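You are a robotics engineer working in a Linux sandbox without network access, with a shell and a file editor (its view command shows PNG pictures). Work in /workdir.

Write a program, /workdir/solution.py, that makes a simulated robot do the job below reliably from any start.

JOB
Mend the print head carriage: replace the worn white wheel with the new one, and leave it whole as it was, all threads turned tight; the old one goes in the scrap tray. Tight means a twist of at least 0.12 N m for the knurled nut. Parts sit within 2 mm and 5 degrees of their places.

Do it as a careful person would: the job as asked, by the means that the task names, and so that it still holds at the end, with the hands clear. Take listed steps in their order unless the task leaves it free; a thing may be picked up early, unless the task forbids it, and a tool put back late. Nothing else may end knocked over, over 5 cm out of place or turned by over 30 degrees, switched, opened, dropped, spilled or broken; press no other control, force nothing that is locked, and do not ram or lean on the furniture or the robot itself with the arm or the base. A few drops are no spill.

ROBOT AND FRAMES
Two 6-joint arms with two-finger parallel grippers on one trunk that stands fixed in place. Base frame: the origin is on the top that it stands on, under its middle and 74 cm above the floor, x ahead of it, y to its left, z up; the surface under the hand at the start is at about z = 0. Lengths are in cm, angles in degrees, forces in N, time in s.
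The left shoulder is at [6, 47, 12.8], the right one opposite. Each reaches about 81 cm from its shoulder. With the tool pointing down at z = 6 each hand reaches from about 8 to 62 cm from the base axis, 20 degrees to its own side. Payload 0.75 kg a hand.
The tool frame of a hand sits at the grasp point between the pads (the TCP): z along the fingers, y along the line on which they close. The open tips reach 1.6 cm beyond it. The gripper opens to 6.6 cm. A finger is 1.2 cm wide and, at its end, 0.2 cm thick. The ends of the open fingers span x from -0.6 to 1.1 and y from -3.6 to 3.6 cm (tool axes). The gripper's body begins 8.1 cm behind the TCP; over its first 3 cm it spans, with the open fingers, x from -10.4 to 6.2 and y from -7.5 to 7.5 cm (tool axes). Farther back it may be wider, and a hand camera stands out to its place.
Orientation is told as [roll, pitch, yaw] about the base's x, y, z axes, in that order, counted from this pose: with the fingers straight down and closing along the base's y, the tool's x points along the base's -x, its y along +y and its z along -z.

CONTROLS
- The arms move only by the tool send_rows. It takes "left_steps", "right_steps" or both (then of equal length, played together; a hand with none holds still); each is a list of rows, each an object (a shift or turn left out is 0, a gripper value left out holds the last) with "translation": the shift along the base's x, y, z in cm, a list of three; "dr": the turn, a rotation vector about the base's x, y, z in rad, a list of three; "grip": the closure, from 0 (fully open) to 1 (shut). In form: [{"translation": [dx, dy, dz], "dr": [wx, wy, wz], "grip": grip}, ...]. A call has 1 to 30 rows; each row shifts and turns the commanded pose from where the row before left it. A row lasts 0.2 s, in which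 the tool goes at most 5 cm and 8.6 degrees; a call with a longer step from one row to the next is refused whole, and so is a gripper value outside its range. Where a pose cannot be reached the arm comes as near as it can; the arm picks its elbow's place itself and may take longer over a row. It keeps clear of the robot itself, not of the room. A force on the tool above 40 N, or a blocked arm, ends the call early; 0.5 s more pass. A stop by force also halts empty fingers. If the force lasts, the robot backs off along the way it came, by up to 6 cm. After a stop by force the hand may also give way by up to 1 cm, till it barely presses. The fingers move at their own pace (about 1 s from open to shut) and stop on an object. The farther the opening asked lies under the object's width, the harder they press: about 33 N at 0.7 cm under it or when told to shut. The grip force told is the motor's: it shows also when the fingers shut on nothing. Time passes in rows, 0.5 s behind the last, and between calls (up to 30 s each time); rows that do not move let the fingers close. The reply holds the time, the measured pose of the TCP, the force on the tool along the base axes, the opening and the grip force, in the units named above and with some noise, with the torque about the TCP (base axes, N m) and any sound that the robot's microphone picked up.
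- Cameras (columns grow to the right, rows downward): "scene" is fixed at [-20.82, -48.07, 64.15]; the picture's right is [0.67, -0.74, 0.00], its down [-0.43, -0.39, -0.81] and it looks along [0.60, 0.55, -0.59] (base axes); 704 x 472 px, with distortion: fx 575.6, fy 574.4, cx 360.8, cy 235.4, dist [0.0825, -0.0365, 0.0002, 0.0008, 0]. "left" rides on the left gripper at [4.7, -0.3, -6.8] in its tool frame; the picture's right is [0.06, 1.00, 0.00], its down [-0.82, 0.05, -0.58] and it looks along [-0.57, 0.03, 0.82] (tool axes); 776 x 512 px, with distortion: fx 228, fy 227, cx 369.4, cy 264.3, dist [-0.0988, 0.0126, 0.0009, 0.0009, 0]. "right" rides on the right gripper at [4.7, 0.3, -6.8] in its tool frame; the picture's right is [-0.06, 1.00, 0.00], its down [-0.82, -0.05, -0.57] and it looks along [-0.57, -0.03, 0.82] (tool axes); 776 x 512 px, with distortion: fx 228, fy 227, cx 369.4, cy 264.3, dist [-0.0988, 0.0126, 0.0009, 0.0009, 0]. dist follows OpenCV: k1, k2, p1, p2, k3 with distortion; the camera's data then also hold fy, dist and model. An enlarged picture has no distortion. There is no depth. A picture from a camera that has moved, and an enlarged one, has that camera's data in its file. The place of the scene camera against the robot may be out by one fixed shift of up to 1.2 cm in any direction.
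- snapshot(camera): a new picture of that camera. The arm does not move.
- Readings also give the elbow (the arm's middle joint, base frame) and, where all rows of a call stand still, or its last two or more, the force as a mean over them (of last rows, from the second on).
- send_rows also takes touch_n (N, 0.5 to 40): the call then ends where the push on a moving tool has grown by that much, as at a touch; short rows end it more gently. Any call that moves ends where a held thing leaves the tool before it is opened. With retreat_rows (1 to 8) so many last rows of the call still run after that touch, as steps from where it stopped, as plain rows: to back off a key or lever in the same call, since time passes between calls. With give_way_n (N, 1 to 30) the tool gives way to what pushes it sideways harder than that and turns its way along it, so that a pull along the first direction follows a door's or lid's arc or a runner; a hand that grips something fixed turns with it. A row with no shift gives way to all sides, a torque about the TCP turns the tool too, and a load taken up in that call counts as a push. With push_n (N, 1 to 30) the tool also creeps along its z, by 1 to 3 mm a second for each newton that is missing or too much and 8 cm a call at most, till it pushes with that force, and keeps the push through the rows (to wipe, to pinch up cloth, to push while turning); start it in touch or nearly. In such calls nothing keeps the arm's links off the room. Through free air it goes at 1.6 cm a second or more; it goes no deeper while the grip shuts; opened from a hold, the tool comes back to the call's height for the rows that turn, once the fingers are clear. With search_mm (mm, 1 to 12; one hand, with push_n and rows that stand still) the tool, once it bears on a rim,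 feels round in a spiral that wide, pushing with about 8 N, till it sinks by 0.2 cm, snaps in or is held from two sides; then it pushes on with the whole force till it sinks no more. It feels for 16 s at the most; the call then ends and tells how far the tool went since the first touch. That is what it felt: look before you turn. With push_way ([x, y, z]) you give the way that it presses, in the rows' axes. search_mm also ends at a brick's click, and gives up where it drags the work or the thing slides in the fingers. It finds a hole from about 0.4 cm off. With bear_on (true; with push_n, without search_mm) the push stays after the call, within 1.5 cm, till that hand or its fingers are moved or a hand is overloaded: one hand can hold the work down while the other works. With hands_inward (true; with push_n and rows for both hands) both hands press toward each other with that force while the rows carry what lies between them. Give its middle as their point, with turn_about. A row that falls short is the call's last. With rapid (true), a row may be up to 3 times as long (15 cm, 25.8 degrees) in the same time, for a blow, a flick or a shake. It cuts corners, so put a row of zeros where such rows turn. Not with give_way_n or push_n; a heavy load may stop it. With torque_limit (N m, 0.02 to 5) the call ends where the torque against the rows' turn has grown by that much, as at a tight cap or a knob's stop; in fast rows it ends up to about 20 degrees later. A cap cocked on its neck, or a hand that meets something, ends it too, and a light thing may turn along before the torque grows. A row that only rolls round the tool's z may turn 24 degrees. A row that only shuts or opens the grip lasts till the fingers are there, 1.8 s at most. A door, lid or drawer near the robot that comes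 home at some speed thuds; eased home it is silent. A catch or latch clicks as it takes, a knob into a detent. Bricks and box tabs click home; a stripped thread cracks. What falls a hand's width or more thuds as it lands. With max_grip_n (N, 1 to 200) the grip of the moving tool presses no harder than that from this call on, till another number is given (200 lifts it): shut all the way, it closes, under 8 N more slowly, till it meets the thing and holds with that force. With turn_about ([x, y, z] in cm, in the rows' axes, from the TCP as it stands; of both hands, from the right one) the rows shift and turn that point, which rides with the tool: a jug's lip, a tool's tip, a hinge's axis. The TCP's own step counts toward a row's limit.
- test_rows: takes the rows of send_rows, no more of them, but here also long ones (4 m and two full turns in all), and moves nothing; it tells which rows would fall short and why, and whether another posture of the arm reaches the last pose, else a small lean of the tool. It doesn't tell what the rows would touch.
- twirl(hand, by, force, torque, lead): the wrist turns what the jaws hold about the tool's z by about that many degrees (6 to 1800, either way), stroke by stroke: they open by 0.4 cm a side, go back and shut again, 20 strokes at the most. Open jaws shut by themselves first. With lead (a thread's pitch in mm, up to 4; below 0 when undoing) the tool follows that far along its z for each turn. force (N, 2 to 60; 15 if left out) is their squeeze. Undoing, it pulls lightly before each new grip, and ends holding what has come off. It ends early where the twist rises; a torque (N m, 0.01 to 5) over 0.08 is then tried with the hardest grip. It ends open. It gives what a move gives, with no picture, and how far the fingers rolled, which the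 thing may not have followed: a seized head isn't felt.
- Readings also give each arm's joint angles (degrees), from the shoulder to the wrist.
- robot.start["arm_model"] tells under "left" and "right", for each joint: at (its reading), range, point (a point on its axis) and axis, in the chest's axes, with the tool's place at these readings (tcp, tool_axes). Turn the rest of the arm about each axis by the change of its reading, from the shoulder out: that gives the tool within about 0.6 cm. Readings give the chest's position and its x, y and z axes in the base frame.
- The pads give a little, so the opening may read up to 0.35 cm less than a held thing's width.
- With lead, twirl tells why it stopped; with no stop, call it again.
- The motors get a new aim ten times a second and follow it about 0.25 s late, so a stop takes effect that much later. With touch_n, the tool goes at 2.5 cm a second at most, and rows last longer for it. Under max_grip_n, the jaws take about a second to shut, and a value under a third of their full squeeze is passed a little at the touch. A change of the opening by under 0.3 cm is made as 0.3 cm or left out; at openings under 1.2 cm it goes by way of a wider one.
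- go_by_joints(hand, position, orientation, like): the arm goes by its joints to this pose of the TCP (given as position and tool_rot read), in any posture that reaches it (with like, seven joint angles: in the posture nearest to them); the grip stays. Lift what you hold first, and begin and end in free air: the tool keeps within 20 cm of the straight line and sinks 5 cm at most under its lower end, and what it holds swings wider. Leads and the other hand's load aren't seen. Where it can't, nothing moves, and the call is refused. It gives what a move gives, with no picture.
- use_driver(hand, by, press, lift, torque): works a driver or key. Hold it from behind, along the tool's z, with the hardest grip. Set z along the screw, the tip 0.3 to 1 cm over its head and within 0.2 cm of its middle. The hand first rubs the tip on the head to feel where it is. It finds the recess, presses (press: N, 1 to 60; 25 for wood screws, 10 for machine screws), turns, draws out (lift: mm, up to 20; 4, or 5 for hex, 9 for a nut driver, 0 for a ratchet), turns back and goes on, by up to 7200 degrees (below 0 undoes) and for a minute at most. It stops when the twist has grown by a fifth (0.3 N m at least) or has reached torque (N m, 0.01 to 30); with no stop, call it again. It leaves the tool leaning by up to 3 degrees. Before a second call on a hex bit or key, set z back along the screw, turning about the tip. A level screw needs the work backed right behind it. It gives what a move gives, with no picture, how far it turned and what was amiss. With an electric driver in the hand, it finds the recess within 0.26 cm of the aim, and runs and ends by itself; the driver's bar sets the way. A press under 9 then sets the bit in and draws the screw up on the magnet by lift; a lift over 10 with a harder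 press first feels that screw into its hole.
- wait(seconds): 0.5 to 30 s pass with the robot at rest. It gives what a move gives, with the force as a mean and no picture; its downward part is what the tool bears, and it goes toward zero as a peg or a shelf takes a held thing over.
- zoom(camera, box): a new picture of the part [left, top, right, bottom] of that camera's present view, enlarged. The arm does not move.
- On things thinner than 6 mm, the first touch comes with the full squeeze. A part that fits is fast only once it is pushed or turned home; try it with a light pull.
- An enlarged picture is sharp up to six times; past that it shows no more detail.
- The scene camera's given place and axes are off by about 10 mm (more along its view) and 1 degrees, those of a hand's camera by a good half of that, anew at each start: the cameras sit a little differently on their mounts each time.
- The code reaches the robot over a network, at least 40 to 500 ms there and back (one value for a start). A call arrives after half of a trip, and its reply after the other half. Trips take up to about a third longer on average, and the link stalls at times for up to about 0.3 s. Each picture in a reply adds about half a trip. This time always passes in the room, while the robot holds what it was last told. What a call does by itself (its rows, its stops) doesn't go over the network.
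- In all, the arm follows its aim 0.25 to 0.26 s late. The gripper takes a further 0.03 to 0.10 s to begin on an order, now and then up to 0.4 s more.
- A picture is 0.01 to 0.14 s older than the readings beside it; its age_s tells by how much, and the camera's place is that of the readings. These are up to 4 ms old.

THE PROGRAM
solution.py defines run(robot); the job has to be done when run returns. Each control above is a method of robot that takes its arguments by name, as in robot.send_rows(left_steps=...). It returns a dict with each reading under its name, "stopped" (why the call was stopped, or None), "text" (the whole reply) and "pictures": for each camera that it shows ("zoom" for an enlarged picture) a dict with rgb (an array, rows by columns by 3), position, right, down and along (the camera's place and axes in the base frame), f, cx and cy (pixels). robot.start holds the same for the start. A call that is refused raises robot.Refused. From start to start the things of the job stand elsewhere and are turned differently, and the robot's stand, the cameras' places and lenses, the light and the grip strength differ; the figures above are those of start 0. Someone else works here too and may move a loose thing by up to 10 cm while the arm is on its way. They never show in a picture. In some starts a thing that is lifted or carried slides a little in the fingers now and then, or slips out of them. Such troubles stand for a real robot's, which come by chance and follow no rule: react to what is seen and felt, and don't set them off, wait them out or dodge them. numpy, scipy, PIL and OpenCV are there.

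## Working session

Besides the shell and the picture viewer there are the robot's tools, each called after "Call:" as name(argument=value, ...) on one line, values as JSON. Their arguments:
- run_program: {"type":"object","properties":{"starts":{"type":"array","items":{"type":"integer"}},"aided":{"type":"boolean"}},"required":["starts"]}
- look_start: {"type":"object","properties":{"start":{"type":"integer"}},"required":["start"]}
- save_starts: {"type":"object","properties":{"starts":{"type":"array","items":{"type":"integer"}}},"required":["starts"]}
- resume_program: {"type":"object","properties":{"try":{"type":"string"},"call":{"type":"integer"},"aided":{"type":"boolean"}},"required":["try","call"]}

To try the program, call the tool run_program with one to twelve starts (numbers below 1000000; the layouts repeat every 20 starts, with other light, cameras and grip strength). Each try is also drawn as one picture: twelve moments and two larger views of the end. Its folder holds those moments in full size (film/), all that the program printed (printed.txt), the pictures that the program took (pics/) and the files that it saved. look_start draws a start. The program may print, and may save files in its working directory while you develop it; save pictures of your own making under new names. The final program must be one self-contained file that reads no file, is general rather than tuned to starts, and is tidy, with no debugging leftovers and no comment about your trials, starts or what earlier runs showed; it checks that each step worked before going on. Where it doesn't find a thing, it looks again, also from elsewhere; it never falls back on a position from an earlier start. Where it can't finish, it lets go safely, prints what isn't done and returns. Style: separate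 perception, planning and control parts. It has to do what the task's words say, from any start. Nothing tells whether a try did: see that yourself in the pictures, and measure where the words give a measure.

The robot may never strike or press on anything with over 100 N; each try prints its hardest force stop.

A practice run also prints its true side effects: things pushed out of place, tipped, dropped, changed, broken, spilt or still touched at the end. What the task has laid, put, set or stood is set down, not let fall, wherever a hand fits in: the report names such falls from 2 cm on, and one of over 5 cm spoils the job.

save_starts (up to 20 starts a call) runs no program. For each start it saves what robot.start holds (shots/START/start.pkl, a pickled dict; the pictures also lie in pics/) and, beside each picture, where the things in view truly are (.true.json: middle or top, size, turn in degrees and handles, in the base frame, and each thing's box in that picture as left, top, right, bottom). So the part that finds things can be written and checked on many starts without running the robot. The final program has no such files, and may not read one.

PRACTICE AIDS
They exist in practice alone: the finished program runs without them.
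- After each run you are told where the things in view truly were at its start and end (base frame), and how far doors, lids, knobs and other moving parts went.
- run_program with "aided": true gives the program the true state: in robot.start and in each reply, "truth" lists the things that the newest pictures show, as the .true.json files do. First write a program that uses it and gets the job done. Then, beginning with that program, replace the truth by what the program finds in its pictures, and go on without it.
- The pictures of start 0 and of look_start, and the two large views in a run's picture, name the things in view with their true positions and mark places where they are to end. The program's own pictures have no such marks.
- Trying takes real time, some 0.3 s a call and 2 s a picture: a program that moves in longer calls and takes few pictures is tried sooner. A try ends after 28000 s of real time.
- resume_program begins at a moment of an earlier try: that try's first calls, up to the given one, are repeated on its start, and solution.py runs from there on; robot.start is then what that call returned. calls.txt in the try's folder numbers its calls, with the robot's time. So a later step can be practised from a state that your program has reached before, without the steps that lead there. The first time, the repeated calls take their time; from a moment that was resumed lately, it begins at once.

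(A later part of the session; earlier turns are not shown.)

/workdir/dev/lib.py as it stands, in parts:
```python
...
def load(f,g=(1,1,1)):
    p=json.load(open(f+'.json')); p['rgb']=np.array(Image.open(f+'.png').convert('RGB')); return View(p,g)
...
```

View /workdir/runs/019_start50/film.png

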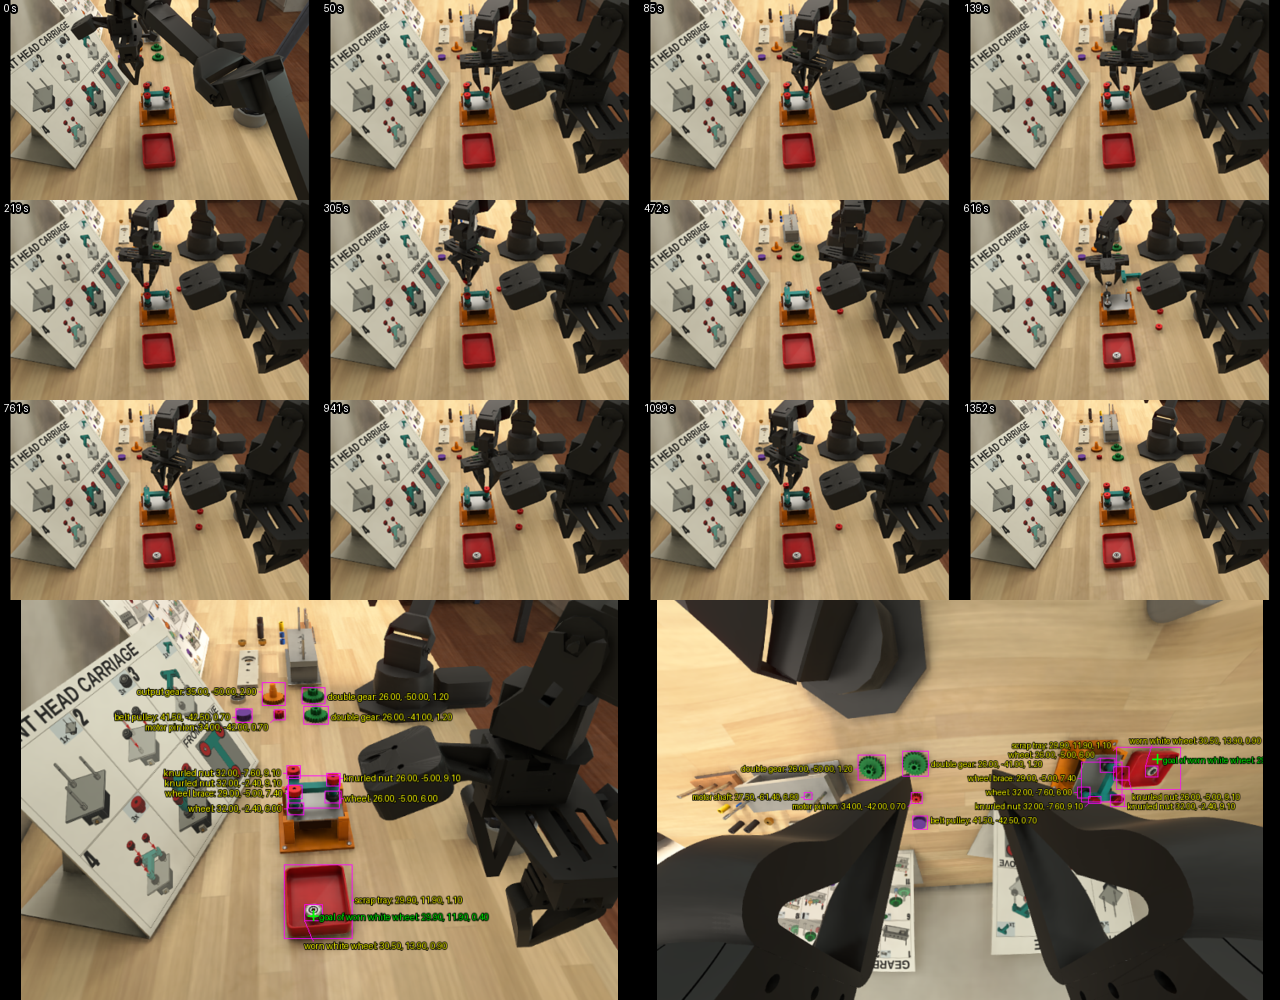

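```bash
cd /workdir; for s in 53 57; do grep -A22 -m1 "=== pick up nut 2" runs/019_start$s/notes.txt | cut -c1-170; echo; done; cat > dev/t27.py <<'E'
import sys,pickle,numpy as np,collections
for d in sys.argv[1:]:
    st,calls=pickle.load(open(d+'/log.pkl','rb'))
    g={s:np.median([r[s+'_grasp_force'] for n,name,k,r in calls if s+'_grasp_force' in r and 1.8<r[s+'_grip_width']<2.1] or [0]) for s in('left','right')}
    snd=collections.Counter(r['sound'] for n,name,k,r in calls if r.get('sound'))
    idle=[];slip=[];last=None;on=False
    for l in open(d+'/notes.txt'):
        w=l.split()
        if '===' in l: on='tighten' in l; last=None
        if on and w[2]=='turn':
            y=float(l.split(' y')[-1].split()[0]); a=int(w[3])
            if a<30 and last is not None:
                dy=(last-y+180)%360-180
                if abs(dy)<=1: slip.append(float(w[5]))
                elif not slip or 1: idle.append(float(w[5]))
            last=y
    print(d[-7:],{k:round(float(v),1) for k,v in g.items()},'idle %.2f±%.2f'%(np.median(idle),np.std(idle)),'slip n%d %.2f±%.2f'%(len(slip),np.mean(slip),np.std(slip)),dict(snd))
E
python3 dev/t27.py runs/019_* runs/017_start{1,5,40}
```

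```text
531 713s === pick up nut 2
534 716s scan [18.06  4.11] tray None
535 716s examine nut 2 0.81 91 [18.    4.21 -0.11]
537 719s examine nut 2 0.70 89 [18.04  4.15  0.1 ]
537 719s pick nut 2 right [17.81  4.28  2.36] 150.00 0.00 room 1.79 spare 7.94
542 724s shut nut 2 0.00 22.60
543 726s TROUBLE pick up nut 2 the fingers did not close on nut 2
544 729s === pick up nut 2
547 732s scan [18.04  4.15] tray None
548 732s examine failed nut 2 []
548 732s TROUBLE pick up nut 2 nut 2 is not where it was
549 734s === find nut 2
552 738s scan [18.04  4.15] tray None
553 738s examine nut 2 0.60 53 [20.8  -1.88  0.04]
553 738s === pick up nut 2
556 741s scan [20.8  -1.88] tray None
557 741s examine nut 2 0.82 92 [20.77 -2.01 -0.13]
560 750s examine nut 2 0.96 122 [20.75 -2.09  0.07]
560 750s pick nut 2 right [20.69 -2.07  2.45] -15.00 12.00 room 1.56 spare 13.30
567 758s === put on nut 2
571 768s inspect 0.98 0.95 inn [ 1.8 -0.4 -0.6 -0.2  0.5  0.2] car [ 0.  -0.1  0.1  0.1  0.1 -0.3] up 0.02
572 768s held nut 2 0.87 162 [-0.2 -0.1  0.4  0.3  1.1 -0.1] [ 0.4  -0.01  2.39] 12.91
574 770s over 0.03 [ 0.1  0.2  0.4  0.  -0.3 -0.1] <d nut [32.0, -7.6, 10.6] y-52.0 t1>

523 673s === pick up nut 2
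526 676s scan [ 21.98 -21.87] tray None
527 676s examine nut 2 0.76 83 [ 21.88 -21.89  -0.19]
529 678s examine nut 2 0.90 113 [ 22.67 -23.28   0.1 ]
529 678s pick nut 2 right [ 22.44 -23.42   2.36] -150.00 0.00 room 1.50 spare 30.95
533 683s shut nut 2 0.00 25.60
534 684s TROUBLE pick up nut 2 the fingers did not close on nut 2
535 687s === pick up nut 2
538 689s scan [ 22.67 -23.28] tray None
539 689s examine nut 2 0.56 51 [ 25.04 -27.43   0.04]
541 692s examine nut 2 0.85 106 [ 24.99 -27.27   0.08]
541 692s pick nut 2 right [ 24.73 -27.34   2.34] -165.00 0.00 room 4.24 spare 32.49
546 698s === put on nut 2
549 702s inspect 0.98 0.94 inn [ 1.1  0.6  0.3 -0.1  0.3  0.1] car [-0.  -0.1 -0.  -0.   0.1 -0.7] up 0.05
550 702s held nut 2 0.76 141 [-1.3  0.1  1.2  0.2 -0.3  0. ] [0.21 0.01 2.44] 0.25
554 705s over 0.02 [-0.2  0.2  0.3 -0.3 -0.  -0.2] <d nut [32.0, -12.6, 10.6] y47.0 t0>
555 707s   in [ 0.5  0.4 -2.  -0.7  0.1  0. ] <d nut [32.0, -12.5, 10.0] y47.0 t1>
556 708s   in [ 0.3  0.3 -2.2 -0.7  0.2  0. ] <d nut [32.0, -12.5, 10.0] y47.0 t1>
557 710s   in [ 0.2  0.3 -2.3 -0.7  0.2  0. ] <d nut [32.0, -12.6, 10.0] y47.0 t1>
559 711s inspect 0.99 0.93 inn [ 0.9  0.4 -0.  -0.2  0.3  0.1] car [-0.  -0.   0.  -0.   0.1 -0.6] up 0.05
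560 711s held nut 2 0.77 146 [-0.1 -0.   0.   0.1 -0.5 -0. ] [0.2  0.01 2.44] 0.76
560 711s over 0.03 [ 0.1 -0.2  1.3 -0.4  0.3  0.4] <d nut [32.0, -12.6, 10.7] y47.0 t0>
561 712s   in [ 0.7  0.2 -1.9 -0.8  0.6 -0.3] <d nut [32.1, -12.6, 10.0] y47.0 t1>

start42 {'left': 0.0, 'right': 33.0} idle 0.14±0.06 slip n6 0.35±0.08 {}
start43 {'left': 33.0, 'right': 32.9} idle 0.12±0.07 slip n14 0.31±0.07 {}
start44 {'left': 33.0, 'right': 0.0} idle 0.14±0.07 slip n12 0.30±0.07 {}
start46 {'left': 33.0, 'right': 0.0} idle 0.15±0.08 slip n4 0.40±0.04 {}
start47 {'left': 33.1, 'right': 33.0} idle 0.12±0.07 slip n7 0.36±0.06 {}
start48 {'left': 33.0, 'right': 33.0} idle 0.12±0.07 slip n6 0.35±0.08 {}
start50 {'left': 0.0, 'right': 33.0} idle 0.13±0.08 slip n35 0.30±0.08 {}
start51 {'left': 32.9, 'right': 33.0} idle 0.13±0.07 slip n18 0.30±0.08 {}
start53 {'left': 0.0, 'right': 33.0} idle 0.12±0.07 slip n26 0.29±0.08 {}
start57 {'left': 0.0, 'right': 33.0} idle 0.13±0.07 slip n28 0.30±0.07 {}
start58 {'left': 33.0, 'right': 0.0} idle 0.12±0.08 slip n23 0.33±0.08 {}
start59 {'left': 33.0, 'right': 33.0} idle 0.13±0.08 slip n6 0.35±0.06 {}
_start1 {'left': 33.0, 'right': 33.0} idle 0.12±0.07 slip n3 0.30±0.07 {}
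_start5 {'left': 33.0, 'right': 33.0} idle 0.13±0.06 slip n1 0.45±0.00 {}
start40 {'left': 0.0, 'right': 33.0} idle 0.12±0.08 slip n1 0.21±0.00 {}
```

```bash
cd /workdir; cat > dev/t28.py <<'E'
import sys,re,numpy as np
for d in sys.argv[1:]:
    ins=[]; cur=None
    for l in open(d+'/notes.txt'):
        w=l.split()
        if len(w)<3: continue
        if '===' in l:
            if cur: ins.append(cur)
            cur=None
            if 'put on' in l: cur=[w[-1][:2],0]
        if w[2]=='over': cur[1]+=1
        if w[2]=='held':
            g=np.array(l.split('[')[1].split(']')[0].split(),float); sh=float(l.split('[')[0].split()[-2])
            if np.abs(g[:3]).max()>2.2 or np.abs(g[3:]).max()>4 or sh<0.6: print('   ',d[-7:],l.strip()[:140])
        if w[2] in('caught','stop'): print('   ',d[-7:],l.strip()[:140])
        if w[2]=='inspect' and (w[3]=='failed' or float(w[4])<0.7 or float(w[-1])>0.2): print('   ',d[-7:],l.strip()[:140])
        if w[2]=='seated' and float(l.split('[')[0].split()[-2])<0.65: print('   ',d[-7:],l.strip()[:140])
        if w[2]=='examine' and w[3]!='failed' and float(l.split('[')[0].split()[-2])<0.65: print('   ',d[-7:],l.strip()[:140])
        if w[2]=='fingers' and float(w[4])<0.8: print('   ',d[-7:],l.strip()[:140])
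    print(d[-7:],'insert tries',[i[1] for i in ins])
E
python3 dev/t28.py runs/019_*
```

```text
start42 insert tries [1, 4, 1, 1, 4]
    start43 369 519s inspect 0.95 0.57 inn [ 0.1  0.   0.2 -0.1 -0.1 -0.1] car [ 0.1 -0.4  0.1  0.   0.  -0. ] up 0.07
    start43 375 522s inspect 0.93 0.61 inn [-0.1 -0.  -0.3 -0.  -0.1 -0.1] car [ 0.2 -0.4  0.1  0.   0.  -0. ] up 0.10
    start43 725 1002s examine nut 3 0.63 74 [15.42  4.12 -0.27]
    start43 739 1022s held nut 3 0.82 127 [ 0.1 -0.   4.7  0.   0.7  0. ] [ 0.27 -0.    2.68] 0.96
start43 insert tries [1, 1, 1, 2, 1]
start44 insert tries [1, 1, 1, 1, 1]
    start46 19 25s fingers right 0.78
    start46 30 40s fingers right 0.78
    start46 356 618s inspect 0.99 0.66 inn [-0.4  0.4  0.1 -0.3 -0.4  0. ] car [ 0.4 -0.3  0.   0.   0.1  0.1] up 0.06
start46 insert tries [1, 3, 1, 1, 1]
start47 insert tries [2, 2, 1, 1, 1]
    start48 194 296s inspect 0.97 0.65 inn [ 0.1 -0.4 -0.5 -0.   0.2  0. ] car [ 0.1 -0.4  0.2  0.1  0.   0.3] up 0.12
    start48 454 631s examine the brace 0.47 108 [13.57 26.5   0.01]
start48 insert tries [3, 1, 1, 2, 1]
    start50 30 35s fingers right 0.56
    start50 336 548s inspect 1.00 0.45 inn [-0.5 -0.9 -0.5  0.5 -0.7 -0. ] car [-0.1  0.2  0.1 -0.   0.1  0.5] up 0.04
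    start50 338 550s inspect 1.00 0.55 inn [-0.6 -0.4  0.3  0.5 -0.5  0. ] car [-0.1  0.2  0.  -0.   0.1  0.6] up 0.03
    start50 340 552s inspect 1.00 0.68 inn [-0.4 -0.4  0.1  0.4 -0.5  0. ] car [-0.2  0.3  0.  -0.   0.1  0.5] up 0.04
    start50 627 978s held nut 2 0.84 143 [0.  0.  4.1 0.2 2.1 0. ] [0.18 0.   2.56] 2.42
    start50 757 1184s held nut 3 0.88 153 [-0.6  0.   3.1  0.2  1.5  0. ] [0.21 0.   2.52] 1.77
start50 insert tries [1, 1, 2, 3, 1]
    start51 456 807s examine nut 1 0.62 80 [ 19.98 -12.02   0.13]
    start51 579 1030s examine nut 2 0.61 78 [15.06 -6.13  0.09]
start51 insert tries [2, 1, 1, 1, 1]
    start53 265 396s examine nut 3 0.62 80 [16.15 -3.    0.08]
    start53 435 573s examine nut 1 0.59 74 [ 22.07 -16.07   0.12]
    start53 553 738s examine nut 2 0.60 53 [20.8  -1.88  0.04]
    start53 702 945s examine nut 3 0.62 78 [15.99 -2.96  0.09]
    start53 712 959s held nut 3 0.91 161 [ 0.4  0.   2.8  0.1  2.5 -0. ] [0.18 0.   2.52] 2.27
start53 insert tries [1, 1, 1, 1, 2]
    start57 25 22s fingers right 0.62
    start57 30 26s fingers right 0.76
    start57 315 428s inspect 0.98 0.69 inn [-1.1 -1.  -0.3  0.4 -0.4  0.1] car [-0.1  0.4  0.1 -0.   0.   0.1] up 0.05
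    start57 321 435s inspect 1.00 0.68 inn [ 0.2 -0.6 -0.   0.4 -0.1  0. ] car [-0.4  0.2  0.1 -0.   0.   0.5] up 0.03
    start57 323 436s inspect 1.00 0.69 inn [ 0.2 -0.7 -0.2  0.3 -0.1 -0. ] car [-0.4  0.2  0.1 -0.   0.   0.5] up 0.04
    start57 327 438s inspect 1.00 0.67 inn [-0.1 -0.2 -0.   0.2 -0.1  0. ] car [-0.3  0.1  0.1 -0.   0.1  0.4] up 0.04
    start57 393 502s inspect 0.96 0.66 inn [ 0.1  0.8  0.2 -0.4  0.  -0. ] car [-0.1  0.5  0.1 -0.   0.   0.1] up 0.04
    start57 539 689s examine nut 2 0.56 51 [ 25.04 -27.43   0.04]
start57 insert tries [1, 1, 1, 3, 2]
    start58 202 310s inspect 1.00 0.78 inn [-0.1  0.1  0.1  0.  -0.   0. ] car [ 0.5  0.2  1.7  0.5 -0.2  0.1] up 0.21
    start58 204 311s inspect 1.00 0.65 inn [ 0.  -0.4  0.  -0.1  0.1  0. ] car [-0.3  0.3  0.1 -0.   0.   0.2] up 0.03
    start58 353 531s inspect 1.00 0.61 inn [-0.6  0.3  0.  -0.2 -0.4 -0.1] car [ 0.4  0.   0.1  0.   0.1 -0.2] up 0.04
    start58 355 532s inspect 1.00 0.68 inn [-0.2  0.1  0.1 -0.3 -0.3 -0.1] car [ 0.3  0.1  0.1  0.   0.1 -0.1] up 0.06
    start58 357 534s inspect 1.00 0.66 inn [-0.   0.2  0.1 -0.2 -0.3 -0. ] car [ 0.3  0.   0.1  0.   0.1 -0.1] up 0.06
    start58 359 535s inspect 1.00 0.67 inn [-0.4  0.4 -0.  -0.1 -0.2 -0. ] car [ 0.3  0.   0.1  0.   0.1 -0.1] up 0.06
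    start58 440 629s examine the brace 0.62 158 [42.09 17.96 -0.08]
    start58 485 687s examine nut 1 0.64 70 [15.04  8.09 -0.07]
    start58 629 901s examine nut 2 0.64 69 [20.16 17.34  0.01]
    start58 748 1076s examine nut 3 0.64 72 [17.1  -3.99  0.01]
start58 insert tries [1, 1, 1, 2, 1]
    start59 319 526s held the brace 0.72 272 [-1.   0.   3.3  0.1 -3.7  0.2] [-0.51  0.    2.54] 3.80
    start59 338 559s inspect 1.00 0.58 inn [-1.1 -0.6 -0.1  0.2 -0.5 -0. ] car [ 0.5 -0.   0.   0.   0.1  0.3] up 0.07
    start59 340 561s inspect 1.00 0.57 inn [-0.4 -0.2  0.   0.1 -0.5 -0. ] car [ 0.4 -0.1  0.   0.   0.1  0.3] up 0.07
    start59 613 949s examine nut 2 0.61 69 [ 14.8  -12.03  -0.17]
start59 insert tries [1, 3, 1, 1, 4]
```

```bash
cd /workdir && wc -l src/*.py && cat src/50_job.py
```

```text
   76 src/00_head.py
  105 src/10_model.py
  228 src/20_fit.py
  151 src/25_find.py
  235 src/30_bench.py
  259 src/40_arm.py
  213 src/45_eyes.py
  534 src/50_job.py
   53 src/60_run.py
 1854 total

# ----------------------------------------------------------------------------
# Control: the steps of the job
# ----------------------------------------------------------------------------

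WRIST_END = 166.0
TWIST_RISE = 0.12
OFF_AXIS = 0.14


def above(pose, height):
    return make_pose((0, 0, height)) @ pose


class Worker:
    """Carries out single steps with one arm at a time; each step raises a Mishap unless it has worked."""

    def __init__(self, robot, bench):
        self.bench, self.eyes = bench, Eyes(bench)
        self.arms = [Arm(robot, "left"), Arm(robot, "right")]
        self.arm = None

    # -- getting about

    def own_side(self, arm, x, y, z):
        return tool_pose((x, y if arm.side == "left" else -y, z), 0)

    def park(self, arm):
        goal = self.own_side(arm, 17, 35, 27)
        arm.move(*([goal] if self.bench.cradle is None else self.bench.route(arm, arm.pose, goal)), step=4)

    def use(self, arm):
        """Bring this arm into play, and the other one out of its way."""
        if self.arm not in (None, arm):
            self.park(self.arm)
        self.arm = arm
        return arm

    def best_arm(self, *needs):
        """The arm that reaches some places best; each comes with the spare reach that it calls for."""
        def rating(arm):
            spares = [arm.spare_reach(tool_pose(place, 0)) - spare for place, spare in needs]
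            worst = min(spares)
            return min(worst, 2.5) + 0.01 * worst + 0.5 * (arm is self.arm) + 3 * min(spares[0], 0)
        return max(self.arms, key=rating)

    def stud_need(self, part):
        return carry(self.bench.carriage @ part.seat(12.5), (0, 0, 0)), 1.5

    def travel(self, goal):
        arm = self.arm
        arm.move(*self.bench.route(arm, arm.pose, arm.within_reach(goal, 1.0)), step=3.0)
        if not arm.anchored:
            arm.anchor()

    def rise(self):
        pose = self.arm.pose
        self.arm.move(self.arm.within_reach(above(pose, max(13.0 - pose[2, 3], 0)), 0.5), step=0.8)

    def look_down(self, place, height=CRUISE):
        """Bring the camera over a place, the hand turned so that it has room, and scan the table there."""
        arm = self.arm
        poses = [arm.within_reach(tool_pose((*place[:2], height), yaw) @ make_pose((-0.1 * height, 0, 0)))
                 for yaw in range(0, 360, 30)]
        self.travel(poses[self.bench.best_pose(arm, poses, self.bench.spare)])
        return self.eyes.scan(arm, place)

    # -- surveying and seeking

    def survey(self):
        """Calibrate both arms, find the assembly, and map the table."""
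        tops = []
        for arm in self.arms:
            arm.anchor()
        self.park(self.arms[1])
        for arm in self.arms:
            self.use(arm)
            mount_fit, met, views = None, False, []
            for x, y in ((25, 19), (16, 19), (35, 14), (25, 8), (30, 30)):
                if met and mount_fit.share > 0.75 and len(views) >= 3:
                    break
                arm.move(self.own_side(arm, x, y, 29), step=4)
                if not views:
                    arm.gains = white_balance(arm.snapshot())
                if mount_fit is None or mount_fit.share < 0.88:
                    arm.open_to(4.0)
                    fit = self.eyes.fit_fingers(arm)
                    arm.open_to(WIDE_OPEN)
                    if mount_fit is None or fit.share > mount_fit.share:
                        mount_fit, arm.mount = fit, inverse(fit.pose)
                views.append((arm.snapshot(), arm.joints))
                met = met or self.eyes.meet_assembly(arm, self.eyes.top_view(arm, views[-1][0]))
            if not met:
                raise Mishap("the %s hand does not find the carriage" % arm.side)
            hand = self.eyes.hand_solids(arm)
            tops += [TopView(view, arm.pose_at(joints) @ arm.mount, 0.5, hand) for view, joints in views]
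        self.read_map(tops)

    def read_map(self, tops):
        bench = self.bench
        trays = [tray for tray in map(spot_tray, tops) if tray is not None]
        if trays:
            middle = np.median([tray[:3, 3] for tray in trays], axis=0)
            bench.tray = min(trays, key=lambda tray: length(tray[:3, 3] - middle))
        spots = [spot for top in tops for spot in spot_dark_discs(top)] or [bench.cradle[:2, 3]]
        likely = max(spots, key=lambda spot: sum(length(spot - other) < 2 for other in spots)
                     - 0.1 * length(spot - bench.cradle[:2, 3]))
        bench.spare.local = make_pose((*likely, 0))
        bench.bare = np.any([top.table for top in tops], axis=0)
        bench.find_clutter()
        #DEV
        note('map', bench.cradle[:3, 3], heading(bench.cradle), 'tray', None if bench.tray is None else bench.tray[:2, 3], 'wheel', bench.spare.local[:2, 3], np.array(spots).round(1).tolist())
        show_map(bench)
        #END

    def sight_on_table(self, part, place):
        """Look closely for a part near a place on the table, and note what is seen."""
        bench = self.bench
        pose = self.eyes.examine(self.arm, part, np.r_[place[:2], TRAY_FLOOR * bench.in_tray(place)])
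        part.state, part.local = (LOST, part.local) if pose is None else (ON_TABLE, pose)
        if pose is not None and part is bench.worn and bench.in_tray(pose[:3, 3]):
            part.state = IN_TRAY
        bench.find_clutter()
        return pose is not None

    def sight_on_stud(self, part):
        """Look whether a part that fell over the carriage has slid down its studs."""
        self.use(self.best_arm(self.stud_need(part)))
        last = part.local
        for yaw in (0, 120):
            self.travel(self.bench.carriage @ tool_pose(part.seat(CRUISE)[:3, 3], yaw))
            view = self.eyes.inspect(self.arm)
            part.state, part.local = ON_CARRIAGE, part.seat(NUT_FREE if part.kind is NUTS else None)
            if self.eyes.gauge_seated(self.arm, view, part):
                return True
            part.state, part.local = LOST, last
        return False

    def find(self, part):
        bench, last = self.bench, part.local[:3, 3]
        fell_on_carriage = last[2] > WHEEL_SEAT - 1 and length(last[:2] - self.stud_need(part)[0][:2]) < 1.5
        if fell_on_carriage and self.sight_on_stud(part):
            return
        for lookout in bench.lookouts(last):
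            arm = self.use(self.best_arm(((*lookout, 12.0), -6.0)))
            if arm.opening < WIDE_OPEN - 0.3:
                arm.open_to(WIDE_OPEN)
            view, _ = self.look_down(lookout, 21.0)
            for spot in self.eyes.sightings(arm, view, part, np.r_[lookout, 0], 13.0):
                if self.sight_on_table(part, spot):
                    return
                self.use(self.best_arm(((*spot[:2], 12.0), -6.0)))
                self.look_down(spot)
                if self.sight_on_table(part, spot):
                    return
        raise Mishap("%s is nowhere to be seen" % part.name)

    def pick_out_worn(self, spare):
        bench = self.bench
        self.use(self.best_arm((carry(bench.cradle, (0, 0, 15)), 1.0))).open_to(WIDE_OPEN)
        for x, yaw in ((-4, 0), (4, 180), (0, 45), (0, -45)):
            self.travel(bench.cradle @ tool_pose((x, 0, 15), yaw))
            bench.worn = self.eyes.pick_out_worn(self.arm)
            if bench.worn is not None:
                bench.worn.name, bench.worn.kind, spare.stud = "the worn wheel", WORN_WHEELS, bench.worn.stud
                return
        raise Mishap("no wheel on the carriage looks white")

    # -- gripping

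    def shut_on(self, part):
        arm = self.arm
        arm.open_to(0)
        #DEV
        if not part.fills(arm.opening): note('shut', part.name, arm.opening, arm.reading('grasp_force'))
        #END
        if not part.fills(arm.opening):
            arm.open_to(part.gape)
            raise Mishap("the fingers did not close on " + part.name)

    def take_hold(self, part):
        """Shut the fingers on a part, and note how it sits between them."""
        self.arm.rest()
        self.shut_on(part)
        local = inverse(self.arm.pose) @ self.bench.pose_of(part)
        if part.kind.round:
            local[:3, :3] = local[:3, :3] @ about_z(-np.degrees(np.arctan2(local[1, 0], local[1, 1])))
        local[1, 3] = 0
        part.state, part.local, part.home = IN_HAND, local, False

    def check_held(self, part):
        if not part.fills(self.arm.opening):
            raise Mishap(part.name + " slipped out of the fingers")
        if not self.eyes.gauge_held(self.arm, part):
            raise Mishap(part.name + " is not seen in the fingers")

    def let_go(self, part, state, local):
        self.arm.rest()
        self.arm.open_to(part.gape)
        part.state, part.local = state, local

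    def recover(self):
        """After a mishap, take stock of what the hand holds, and get it clear of the work."""
        arm, part = self.arm, self.bench.held
        if part is not None and not part.fills(arm.opening):
            part.state, part.local = LOST, arm.pose @ part.local
        if self.bench.held is None and arm.opening < 3.2:
            arm.open_to(3.6)
        self.rise()

    # -- work on the table

    def pick_up(self, part):
        bench = self.bench
        onward = ((*bench.tray[:2, 3], 2.5), -6.0) if part is bench.worn else self.stud_need(part)
        arm = self.use(self.best_arm(((*part.local[:2, 3], 2.0), -5.0), onward))
        arm.open_to(part.gape + 0.6)
        self.look_down(part.local[:3, 3])
        for close in (False, True):
            if not self.sight_on_table(part, part.local[:3, 3]):
                raise Mishap(part.name + " is not where it was")
            grips = [part.local @ grip for grip in part.grips((0, -12, 12, -24, 24))]
            goal = grips[bench.best_pose(arm, grips, part)]
            if not close:
                arm.move(arm.within_reach(above(goal, arm.pose[2, 3] - goal[2, 3]), 1.0),
                         arm.within_reach(above(goal, 4.5), 1.0))
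        #DEV
        note('pick', part.name, arm.side, goal[:3, 3], tool_yaw(goal), lean(goal), 'room', clearance(goal, part.gape, bench.tops(goal[:3, 3], without=part)), 'spare', arm.spare_reach(goal))
        #END
        arm.move(above(goal, 2.0), step=1.0)
        arm.settle(above(goal, 2.0), 0.15, 3)
        arm.move(above(goal, 0.1), step=0.5)
        arm.settle(goal, 0.1)
        self.take_hold(part)
        arm.move(above(arm.pose, 2.5), step=0.8)

    def lay_down(self, part, place):
        """Set the held part down at this pose, let go and rise a little. Gives its pose."""
        arm, bench = self.arm, self.bench
        self.check_held(part)
        poses = [arm.within_reach(place @ make_pose(rotation=about_z(yaw)) @ inverse(part.local), 1.5)
                 for yaw in part.yaws]
        goal = poses[bench.best_pose(arm, poses, part)]
        goal = above(goal, place[2, 3] - carry(goal @ part.local, corners_of(part.kind.solids))[:, 2].min())
        #DEV
        note('lay', part.name, arm.side, goal[:3, 3], tool_yaw(goal), lean(goal), 'room', clearance(goal, part.gape, bench.tops(goal[:3, 3], without=part)), 'spare', arm.spare_reach(goal))
        #END
        arm.move(arm.within_reach(above(goal, arm.pose[2, 3] - goal[2, 3]), 1.0), above(goal, 2.5))
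        arm.settle(above(goal, 1.2), 0.25, 2)
        for _ in range(3):
            arm.move(above(goal, -0.5), step=0.3, free=[])
            if arm.pose[2, 3] < goal[2, 3] + 0.15:
                break
        #DEV
        note('down', deg(gap_between(goal, arm.pose)), truth_near(arm.reply, arm.pose @ part.local))
        #END
        pose = arm.pose @ part.local
        self.let_go(part, LOST, make_pose((*pose[:2, 3], place[2, 3]), about_z(heading(pose))))
        arm.move(arm.within_reach(above(arm.pose, 4.0), 0.5), step=1.0)

    def set_aside(self, part, arms=None):
        for _ in range(4):
            place = self.bench.free_place(part, arms or [self.arm])
            if place is None:
                break
            self.look_down(place[:3, 3])
            if self.bench.is_free(place, part):
                self.lay_down(part, place)
                if not self.sight_on_table(part, part.local[:3, 3]):
                    raise Mishap(part.name + " does not stand where it was put")
                return
        raise Mishap("there is no room on the table for " + part.name)

    def scrap(self, wheel):
        arm, bench = self.arm, self.bench
        last = bench.cradle if bench.tray is None else bench.tray
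        for lookout in bench.lookouts(last[:3, 3]):
            if arm.spare_reach(tool_pose((*lookout, 21.0), 0)) > -14 and self.look_down(lookout, 21.0)[1]:
                break
        else:
            raise Mishap("the scrap tray is nowhere to be seen")
        if arm.spare_reach(tool_pose((*bench.tray[:2, 3], 2.5), 0)) < -6.5:
            return self.set_aside(wheel, self.arms)
        self.look_down(bench.tray[:3, 3])
        self.lay_down(wheel, bench.tray @ make_pose((0, 0, TRAY_FLOOR)))
        self.sight_on_table(wheel, wheel.local[:3, 3])
        if wheel.state != IN_TRAY:
            raise Mishap("the worn wheel is not seen in the tray")

    # -- work on the carriage

    def gauge(self, part):
        """Look at a part on the carriage. A nut's height is counted from its turns, unless it is clearly another."""
        arm, counted = self.arm, part.local
        if part.kind is NUTS and self.bench.tray_behind(arm.pose):
            self.roll_round(part, min(range(-160, 161, 20), key=lambda wrist: (
                self.bench.tray_behind(arm.pose_at(np.r_[arm.joints[:5], wrist])), abs(wrist - arm.joints[5]))))
        if not self.eyes.gauge_seated(arm, self.eyes.inspect(arm), part):
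            part.state, part.local = LOST, self.bench.pose_of(part)
            raise Mishap(part.name + " is not seen on the carriage")
        if part.kind is NUTS and abs(part.local[2, 3] - counted[2, 3]) < 0.1:
            part.local = counted

    def upright(self, part):
        """Pose of a part that is on its studs."""
        return self.bench.carriage @ part.seat(part.local[2, 3])

    def reach_for(self, part, wrist):
        """Bring the open fingers round a part that is on the carriage."""
        arm, grips = self.arm, part.grips()
        grip = grips[self.bench.best_pose(arm, [self.upright(part) @ grip for grip in grips], part, False, wrist)]
        goal = self.upright(part) @ grip
        self.travel(above(goal, 13.0 - goal[2, 3]))
        arm.open_to(part.gape)
        self.gauge(part)
        goal = self.upright(part) @ grip
        arm.settle(above(goal, 12.6 - goal[2, 3]), 0.15, 3)
        arm.move(above(goal, 0.1), step=0.6)
        arm.settle(goal, 0.07)

    def centre_on(self, nut, offset):
        """Bring the open fingers to rest round a nut, with its axis this far along the pads."""
        arm = self.arm
        goal = tool_pose(carry(self.upright(nut), (0, 0, nut.kind.tips + FINGER_REACH)), tool_yaw(arm.pose))
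        if arm.settle(goal @ make_pose((-offset, 0, 0)), 0.08, 12, tip=(0, 0, 1.0)) > 0.25:
            raise Mishap("the hand does not come to rest round " + nut.name)

    def roll_round(self, nut, wrist):
        """Turn the open fingers round a nut, with their tips well above the brace. Gives the twist."""
        if self.arm.pose[2, 3] - FINGER_REACH < NUT_SEAT + 0.48:
            self.centre_on(nut, OFF_AXIS)
        return self.arm.roll_to(wrist)

    def pad_offset(self, nut):
        """Where along the pads a nut on its stud lies."""
        return carry(inverse(self.arm.pose) @ self.upright(nut), (0, 0, 1.0))[0]

    def grip_nut(self, nut, angle):
        """Grip a nut near the wrist's axis, with room in the wrist to turn it by this angle."""
        arm = self.arm
        if abs(arm.joints[5] + angle) > WRIST_END + 4:
            self.roll_round(nut, -np.sign(angle) * WRIST_END)
        for _ in range(4):
            #DEV
            n0 = ROBOT[0].n
            #END
            self.centre_on(nut, OFF_AXIS)
            self.shut_on(nut)
            #DEV
            self.centred = (ROBOT[0].n - n0 - 1, carry(inverse(arm.pose) @ self.upright(nut), (0, 0, 1.0)))
            #END
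            if abs(self.pad_offset(nut) - OFF_AXIS - 0.03) < 0.17:
                return
            arm.open_to(nut.gape)
        raise Mishap("the fingers do not get a good hold of " + nut.name)

    def turn_nut(self, nut, angle, step=23.0):
        """Turn the gripped nut by about this angle. Gives the twist that the wrist reads."""
        arm, begin = self.arm, self.arm.joints[5]
        twist = arm.roll_to(np.clip(begin + angle, -WRIST_END, WRIST_END), step, gripping=True)
        sunk = (arm.joints[5] - begin) / 360 * THREAD_PITCH
        nut.local = nut.seat(np.clip(nut.local[2, 3] - sunk, NUT_SEAT, NUT_FREE))
        #DEV
        note('turn', round(arm.joints[5] - begin), 'twist', twist, arm.opening, self.centred, carry(inverse(arm.pose) @ self.upright(nut), (0, 0, 1.0)), truth_near(arm.reply, self.bench.pose_of(nut)), arm.reply.get('sound', ''))
        #END
        if not nut.fills(arm.opening):
            raise Mishap("the fingers slid off " + nut.name)
        return twist

    def stroke(self, nut, angle):
        """Grip a nut, turn it and let go. Gives the twist."""
        self.grip_nut(nut, angle)
        twist = self.turn_nut(nut, angle)
        self.arm.open_to(nut.gape + 0.8)
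        return twist

    def thread_left(self, nut):
        """The angle by which a nut is short of its seat, as its height shows."""
        return (nut.local[2, 3] - NUT_SEAT) / THREAD_PITCH * 360

    def unscrew(self, nut):
        """Turn a nut until it has run off its thread."""
        if self.thread_left(nut) < 300:
            self.grip_nut(nut, -100)
            self.turn_nut(nut, -45, step=8.0)
            self.arm.open_to(nut.gape + 0.8)
        for _ in range(5):
            needed = int(np.ceil(((NUT_FREE - nut.local[2, 3]) / THREAD_PITCH * 360 + 80) / (2 * WRIST_END)))
            for _ in range(np.clip(needed, 1, 4)):
                self.stroke(nut, -2 * WRIST_END)
            self.gauge(nut)
            if needed <= 4 and nut.local[2, 3] > NUT_FREE - 0.06:
                return
        raise Mishap(nut.name + " does not come loose")

    def tighten(self, nut):
        """Run a nut down, the last turn in short steps, until the twist stays well above that of free running."""
        arm = self.use(self.best_arm(self.stud_need(nut)))
        if length((inverse(arm.pose) @ self.upright(nut))[:3, 3] - [0, 0, nut.kind.tips + FINGER_REACH]) > 1.0:
            self.reach_for(nut, -150)
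        arm.open_to(nut.gape + 0.8)
        idle = [self.roll_round(nut, angle - WRIST_END) for angle in (0, 8, 16, 24)][1:]
        for _ in range(14):
            self.gauge(nut)
            if self.thread_left(nut) > 400:
                idle.append(self.stroke(nut, min(self.thread_left(nut) - 280, 2 * WRIST_END)))
            elif self.draw_tight(nut, np.median(idle) + TWIST_RISE):
                self.gauge(nut)
                if self.thread_left(nut) < 400:
                    nut.home = True
                    return self.rise()
        raise Mishap(nut.name + " does not get tight")

    def draw_tight(self, nut, firm_twist):
        """One stroke in short steps; tells whether three steps in a row met a firm twist."""
        arm, firm = self.arm, 0
        self.grip_nut(nut, 300)
        while firm < 3 and arm.joints[5] < WRIST_END - 10 and abs(self.pad_offset(nut) - PAD_MIDDLE) < 0.4:
            twist = self.turn_nut(nut, 8 if firm else 18, step=9.0)
            firm = firm + 1 if twist > firm_twist else 0
        arm.rest()
        arm.open_to(nut.gape + 0.8)
        return firm == 3

    def over_studs(self, part, height, yaw=0.0):
        """Pose of the tool that holds a part on the line of its studs, with its underside at this height."""
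        return self.bench.carriage @ part.seat(height) @ make_pose(rotation=about_z(yaw)) @ inverse(part.local)

    def held_height(self, part):
        return (inverse(self.bench.carriage) @ self.arm.pose @ part.local)[2, 3]

    def held_yaw(self, part):
        return heading(inverse(self.bench.carriage) @ self.arm.pose @ part.local) if part.kind.round else 0.0

    def lead_down(self, part, depth=None):
        """Slide the held part down its studs as far as it goes freely, and let go."""
        arm, yaw = self.arm, self.held_yaw(part)
        depth = depth or (NUT_FREE if part.kind is NUTS else part.kind.seat)
        aim = self.held_height(part)
        for _ in range(16):
            height = self.held_height(part)
            if height < depth + 0.15:
                break
            aim = max(min(max(height - 0.5, depth - 0.15), aim - 0.15), height - 1.0)
            arm.follow([self.over_studs(part, aim, yaw)], lead=0.85, free=[])
            #DEV
            note('  down', self.held_height(part), aim, deg(gap_between(self.over_studs(part, self.held_height(part), yaw), arm.pose)))
            #END
        #DEV
        note('  end', deg(gap_between(self.over_studs(part, depth, yaw), arm.pose)), truth_near(arm.reply, arm.pose @ part.local))
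        #END
        self.let_go(part, ON_CARRIAGE, part.seat(depth))

    def draw_off(self, part):
        """Draw a part up off its studs; it is put back if the carriage comes along."""
        arm, bench = self.arm, self.bench
        self.take_hold(part)
        carriage, start, yaw = bench.carriage, self.held_height(part), self.held_yaw(part)
        for _ in range(30):
            height = self.held_height(part)
            if height > STUD_TOP + 0.4:
                return
            step = 0.25 if height < start + 0.35 else 0.45
            arm.follow([self.over_studs(part, height + step, yaw)], free=arm.UPPER_ARM)
            self.eyes.inspect(arm)
            bench.carriage = carriage
            #DEV
            note('  up', self.held_height(part), deg(gap_between(self.over_studs(part, self.held_height(part), yaw), arm.pose)))
            #END
            if self.eyes.raised > 0.28:
                break
        #DEV
        note('caught', self.eyes.raised, truth_near(arm.reply, arm.pose @ part.local))
        #END
        self.lead_down(part, start)
        raise Mishap(part.name + " does not come off its studs")

    def take_off(self, part):
        bench, needs = self.bench, [self.stud_need(part)]
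        if part is bench.worn and bench.tray is not None:
            needs.append(((*bench.tray[:2, 3], 2.5), -6.0))
        arm = self.use(self.best_arm(*needs))
        if part.kind is NUTS:
            self.reach_for(part, 150)
            self.unscrew(part)
            self.centre_on(part, PAD_MIDDLE)
        else:
            self.reach_for(part, arm.wrist_at(bench.cradle @ tool_pose((0, 0, 0), 0)))
        self.draw_off(part)

    def put_on(self, part):
        """Bring the held part over its studs, feel it onto their tips and lead it down."""
        arm, bench = self.arm, self.bench
        yaws = [yaw for yaw in part.yaws
                if part.kind is not NUTS or not bench.tray_behind(self.over_studs(part, STUD_TOP, yaw))] or part.yaws
        poses = [self.over_studs(part, STUD_TOP + 1.0, yaw) for yaw in yaws]
        wrist = -150 if part.kind is NUTS else arm.wrist_at(bench.cradle @ tool_pose((0, 0, 0), 0))
        best = bench.best_pose(arm, poses, part, False, wrist)
        if arm.spare_reach(poses[best]) < 1.0:
            return self.set_aside(part, self.arms)
        yaw = yaws[best]
        self.travel(above(poses[best], 0.8))
        arm.settle(poses[best], 0.2, 2)
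        for _ in range(8):
            self.eyes.inspect(arm)
            self.check_held(part)
            tip = part.local[:3, 3]
            aside = arm.settle(self.over_studs(part, STUD_TOP + 0.3, yaw), 0.045, 10, tip)
            #DEV
            note('over', aside, deg(gap_between(self.over_studs(part, STUD_TOP + 0.3, yaw), arm.pose)), truth_near(arm.reply, arm.pose @ part.local))
            #END
            for _ in range(3):
                goal = self.over_studs(part, STUD_TOP - 0.5, yaw)
                if length((carry(goal, tip) - carry(arm.pose, tip))[:2]) > 0.1:
                    break
                arm.nudge(goal, arm.SHOULDER, tip, rows=4, free=[])
                #DEV
                note('  in', deg(gap_between(self.over_studs(part, STUD_TOP, yaw) @ part.local, arm.pose @ part.local)), truth_near(arm.reply, arm.pose @ part.local))
                #END
                if self.held_height(part) < STUD_TOP - 0.36:
                    return self.lead_down(part)
            arm.move(self.over_studs(part, STUD_TOP + 0.6, yaw), step=0.4)
        raise Mishap(part.name + " does not go onto its studs")

    def seat(self, part):
        """See that a wheel or the brace has gone all the way down; if not, lead it down again."""
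        self.rise()
        self.gauge(part)
        if part.local[2, 3] > part.kind.seat + 0.2:
            self.reach_for(part, None)
            self.take_hold(part)
            self.lead_down(part)
            raise Mishap(part.name + " had stuck on its studs")
        part.home = True
```

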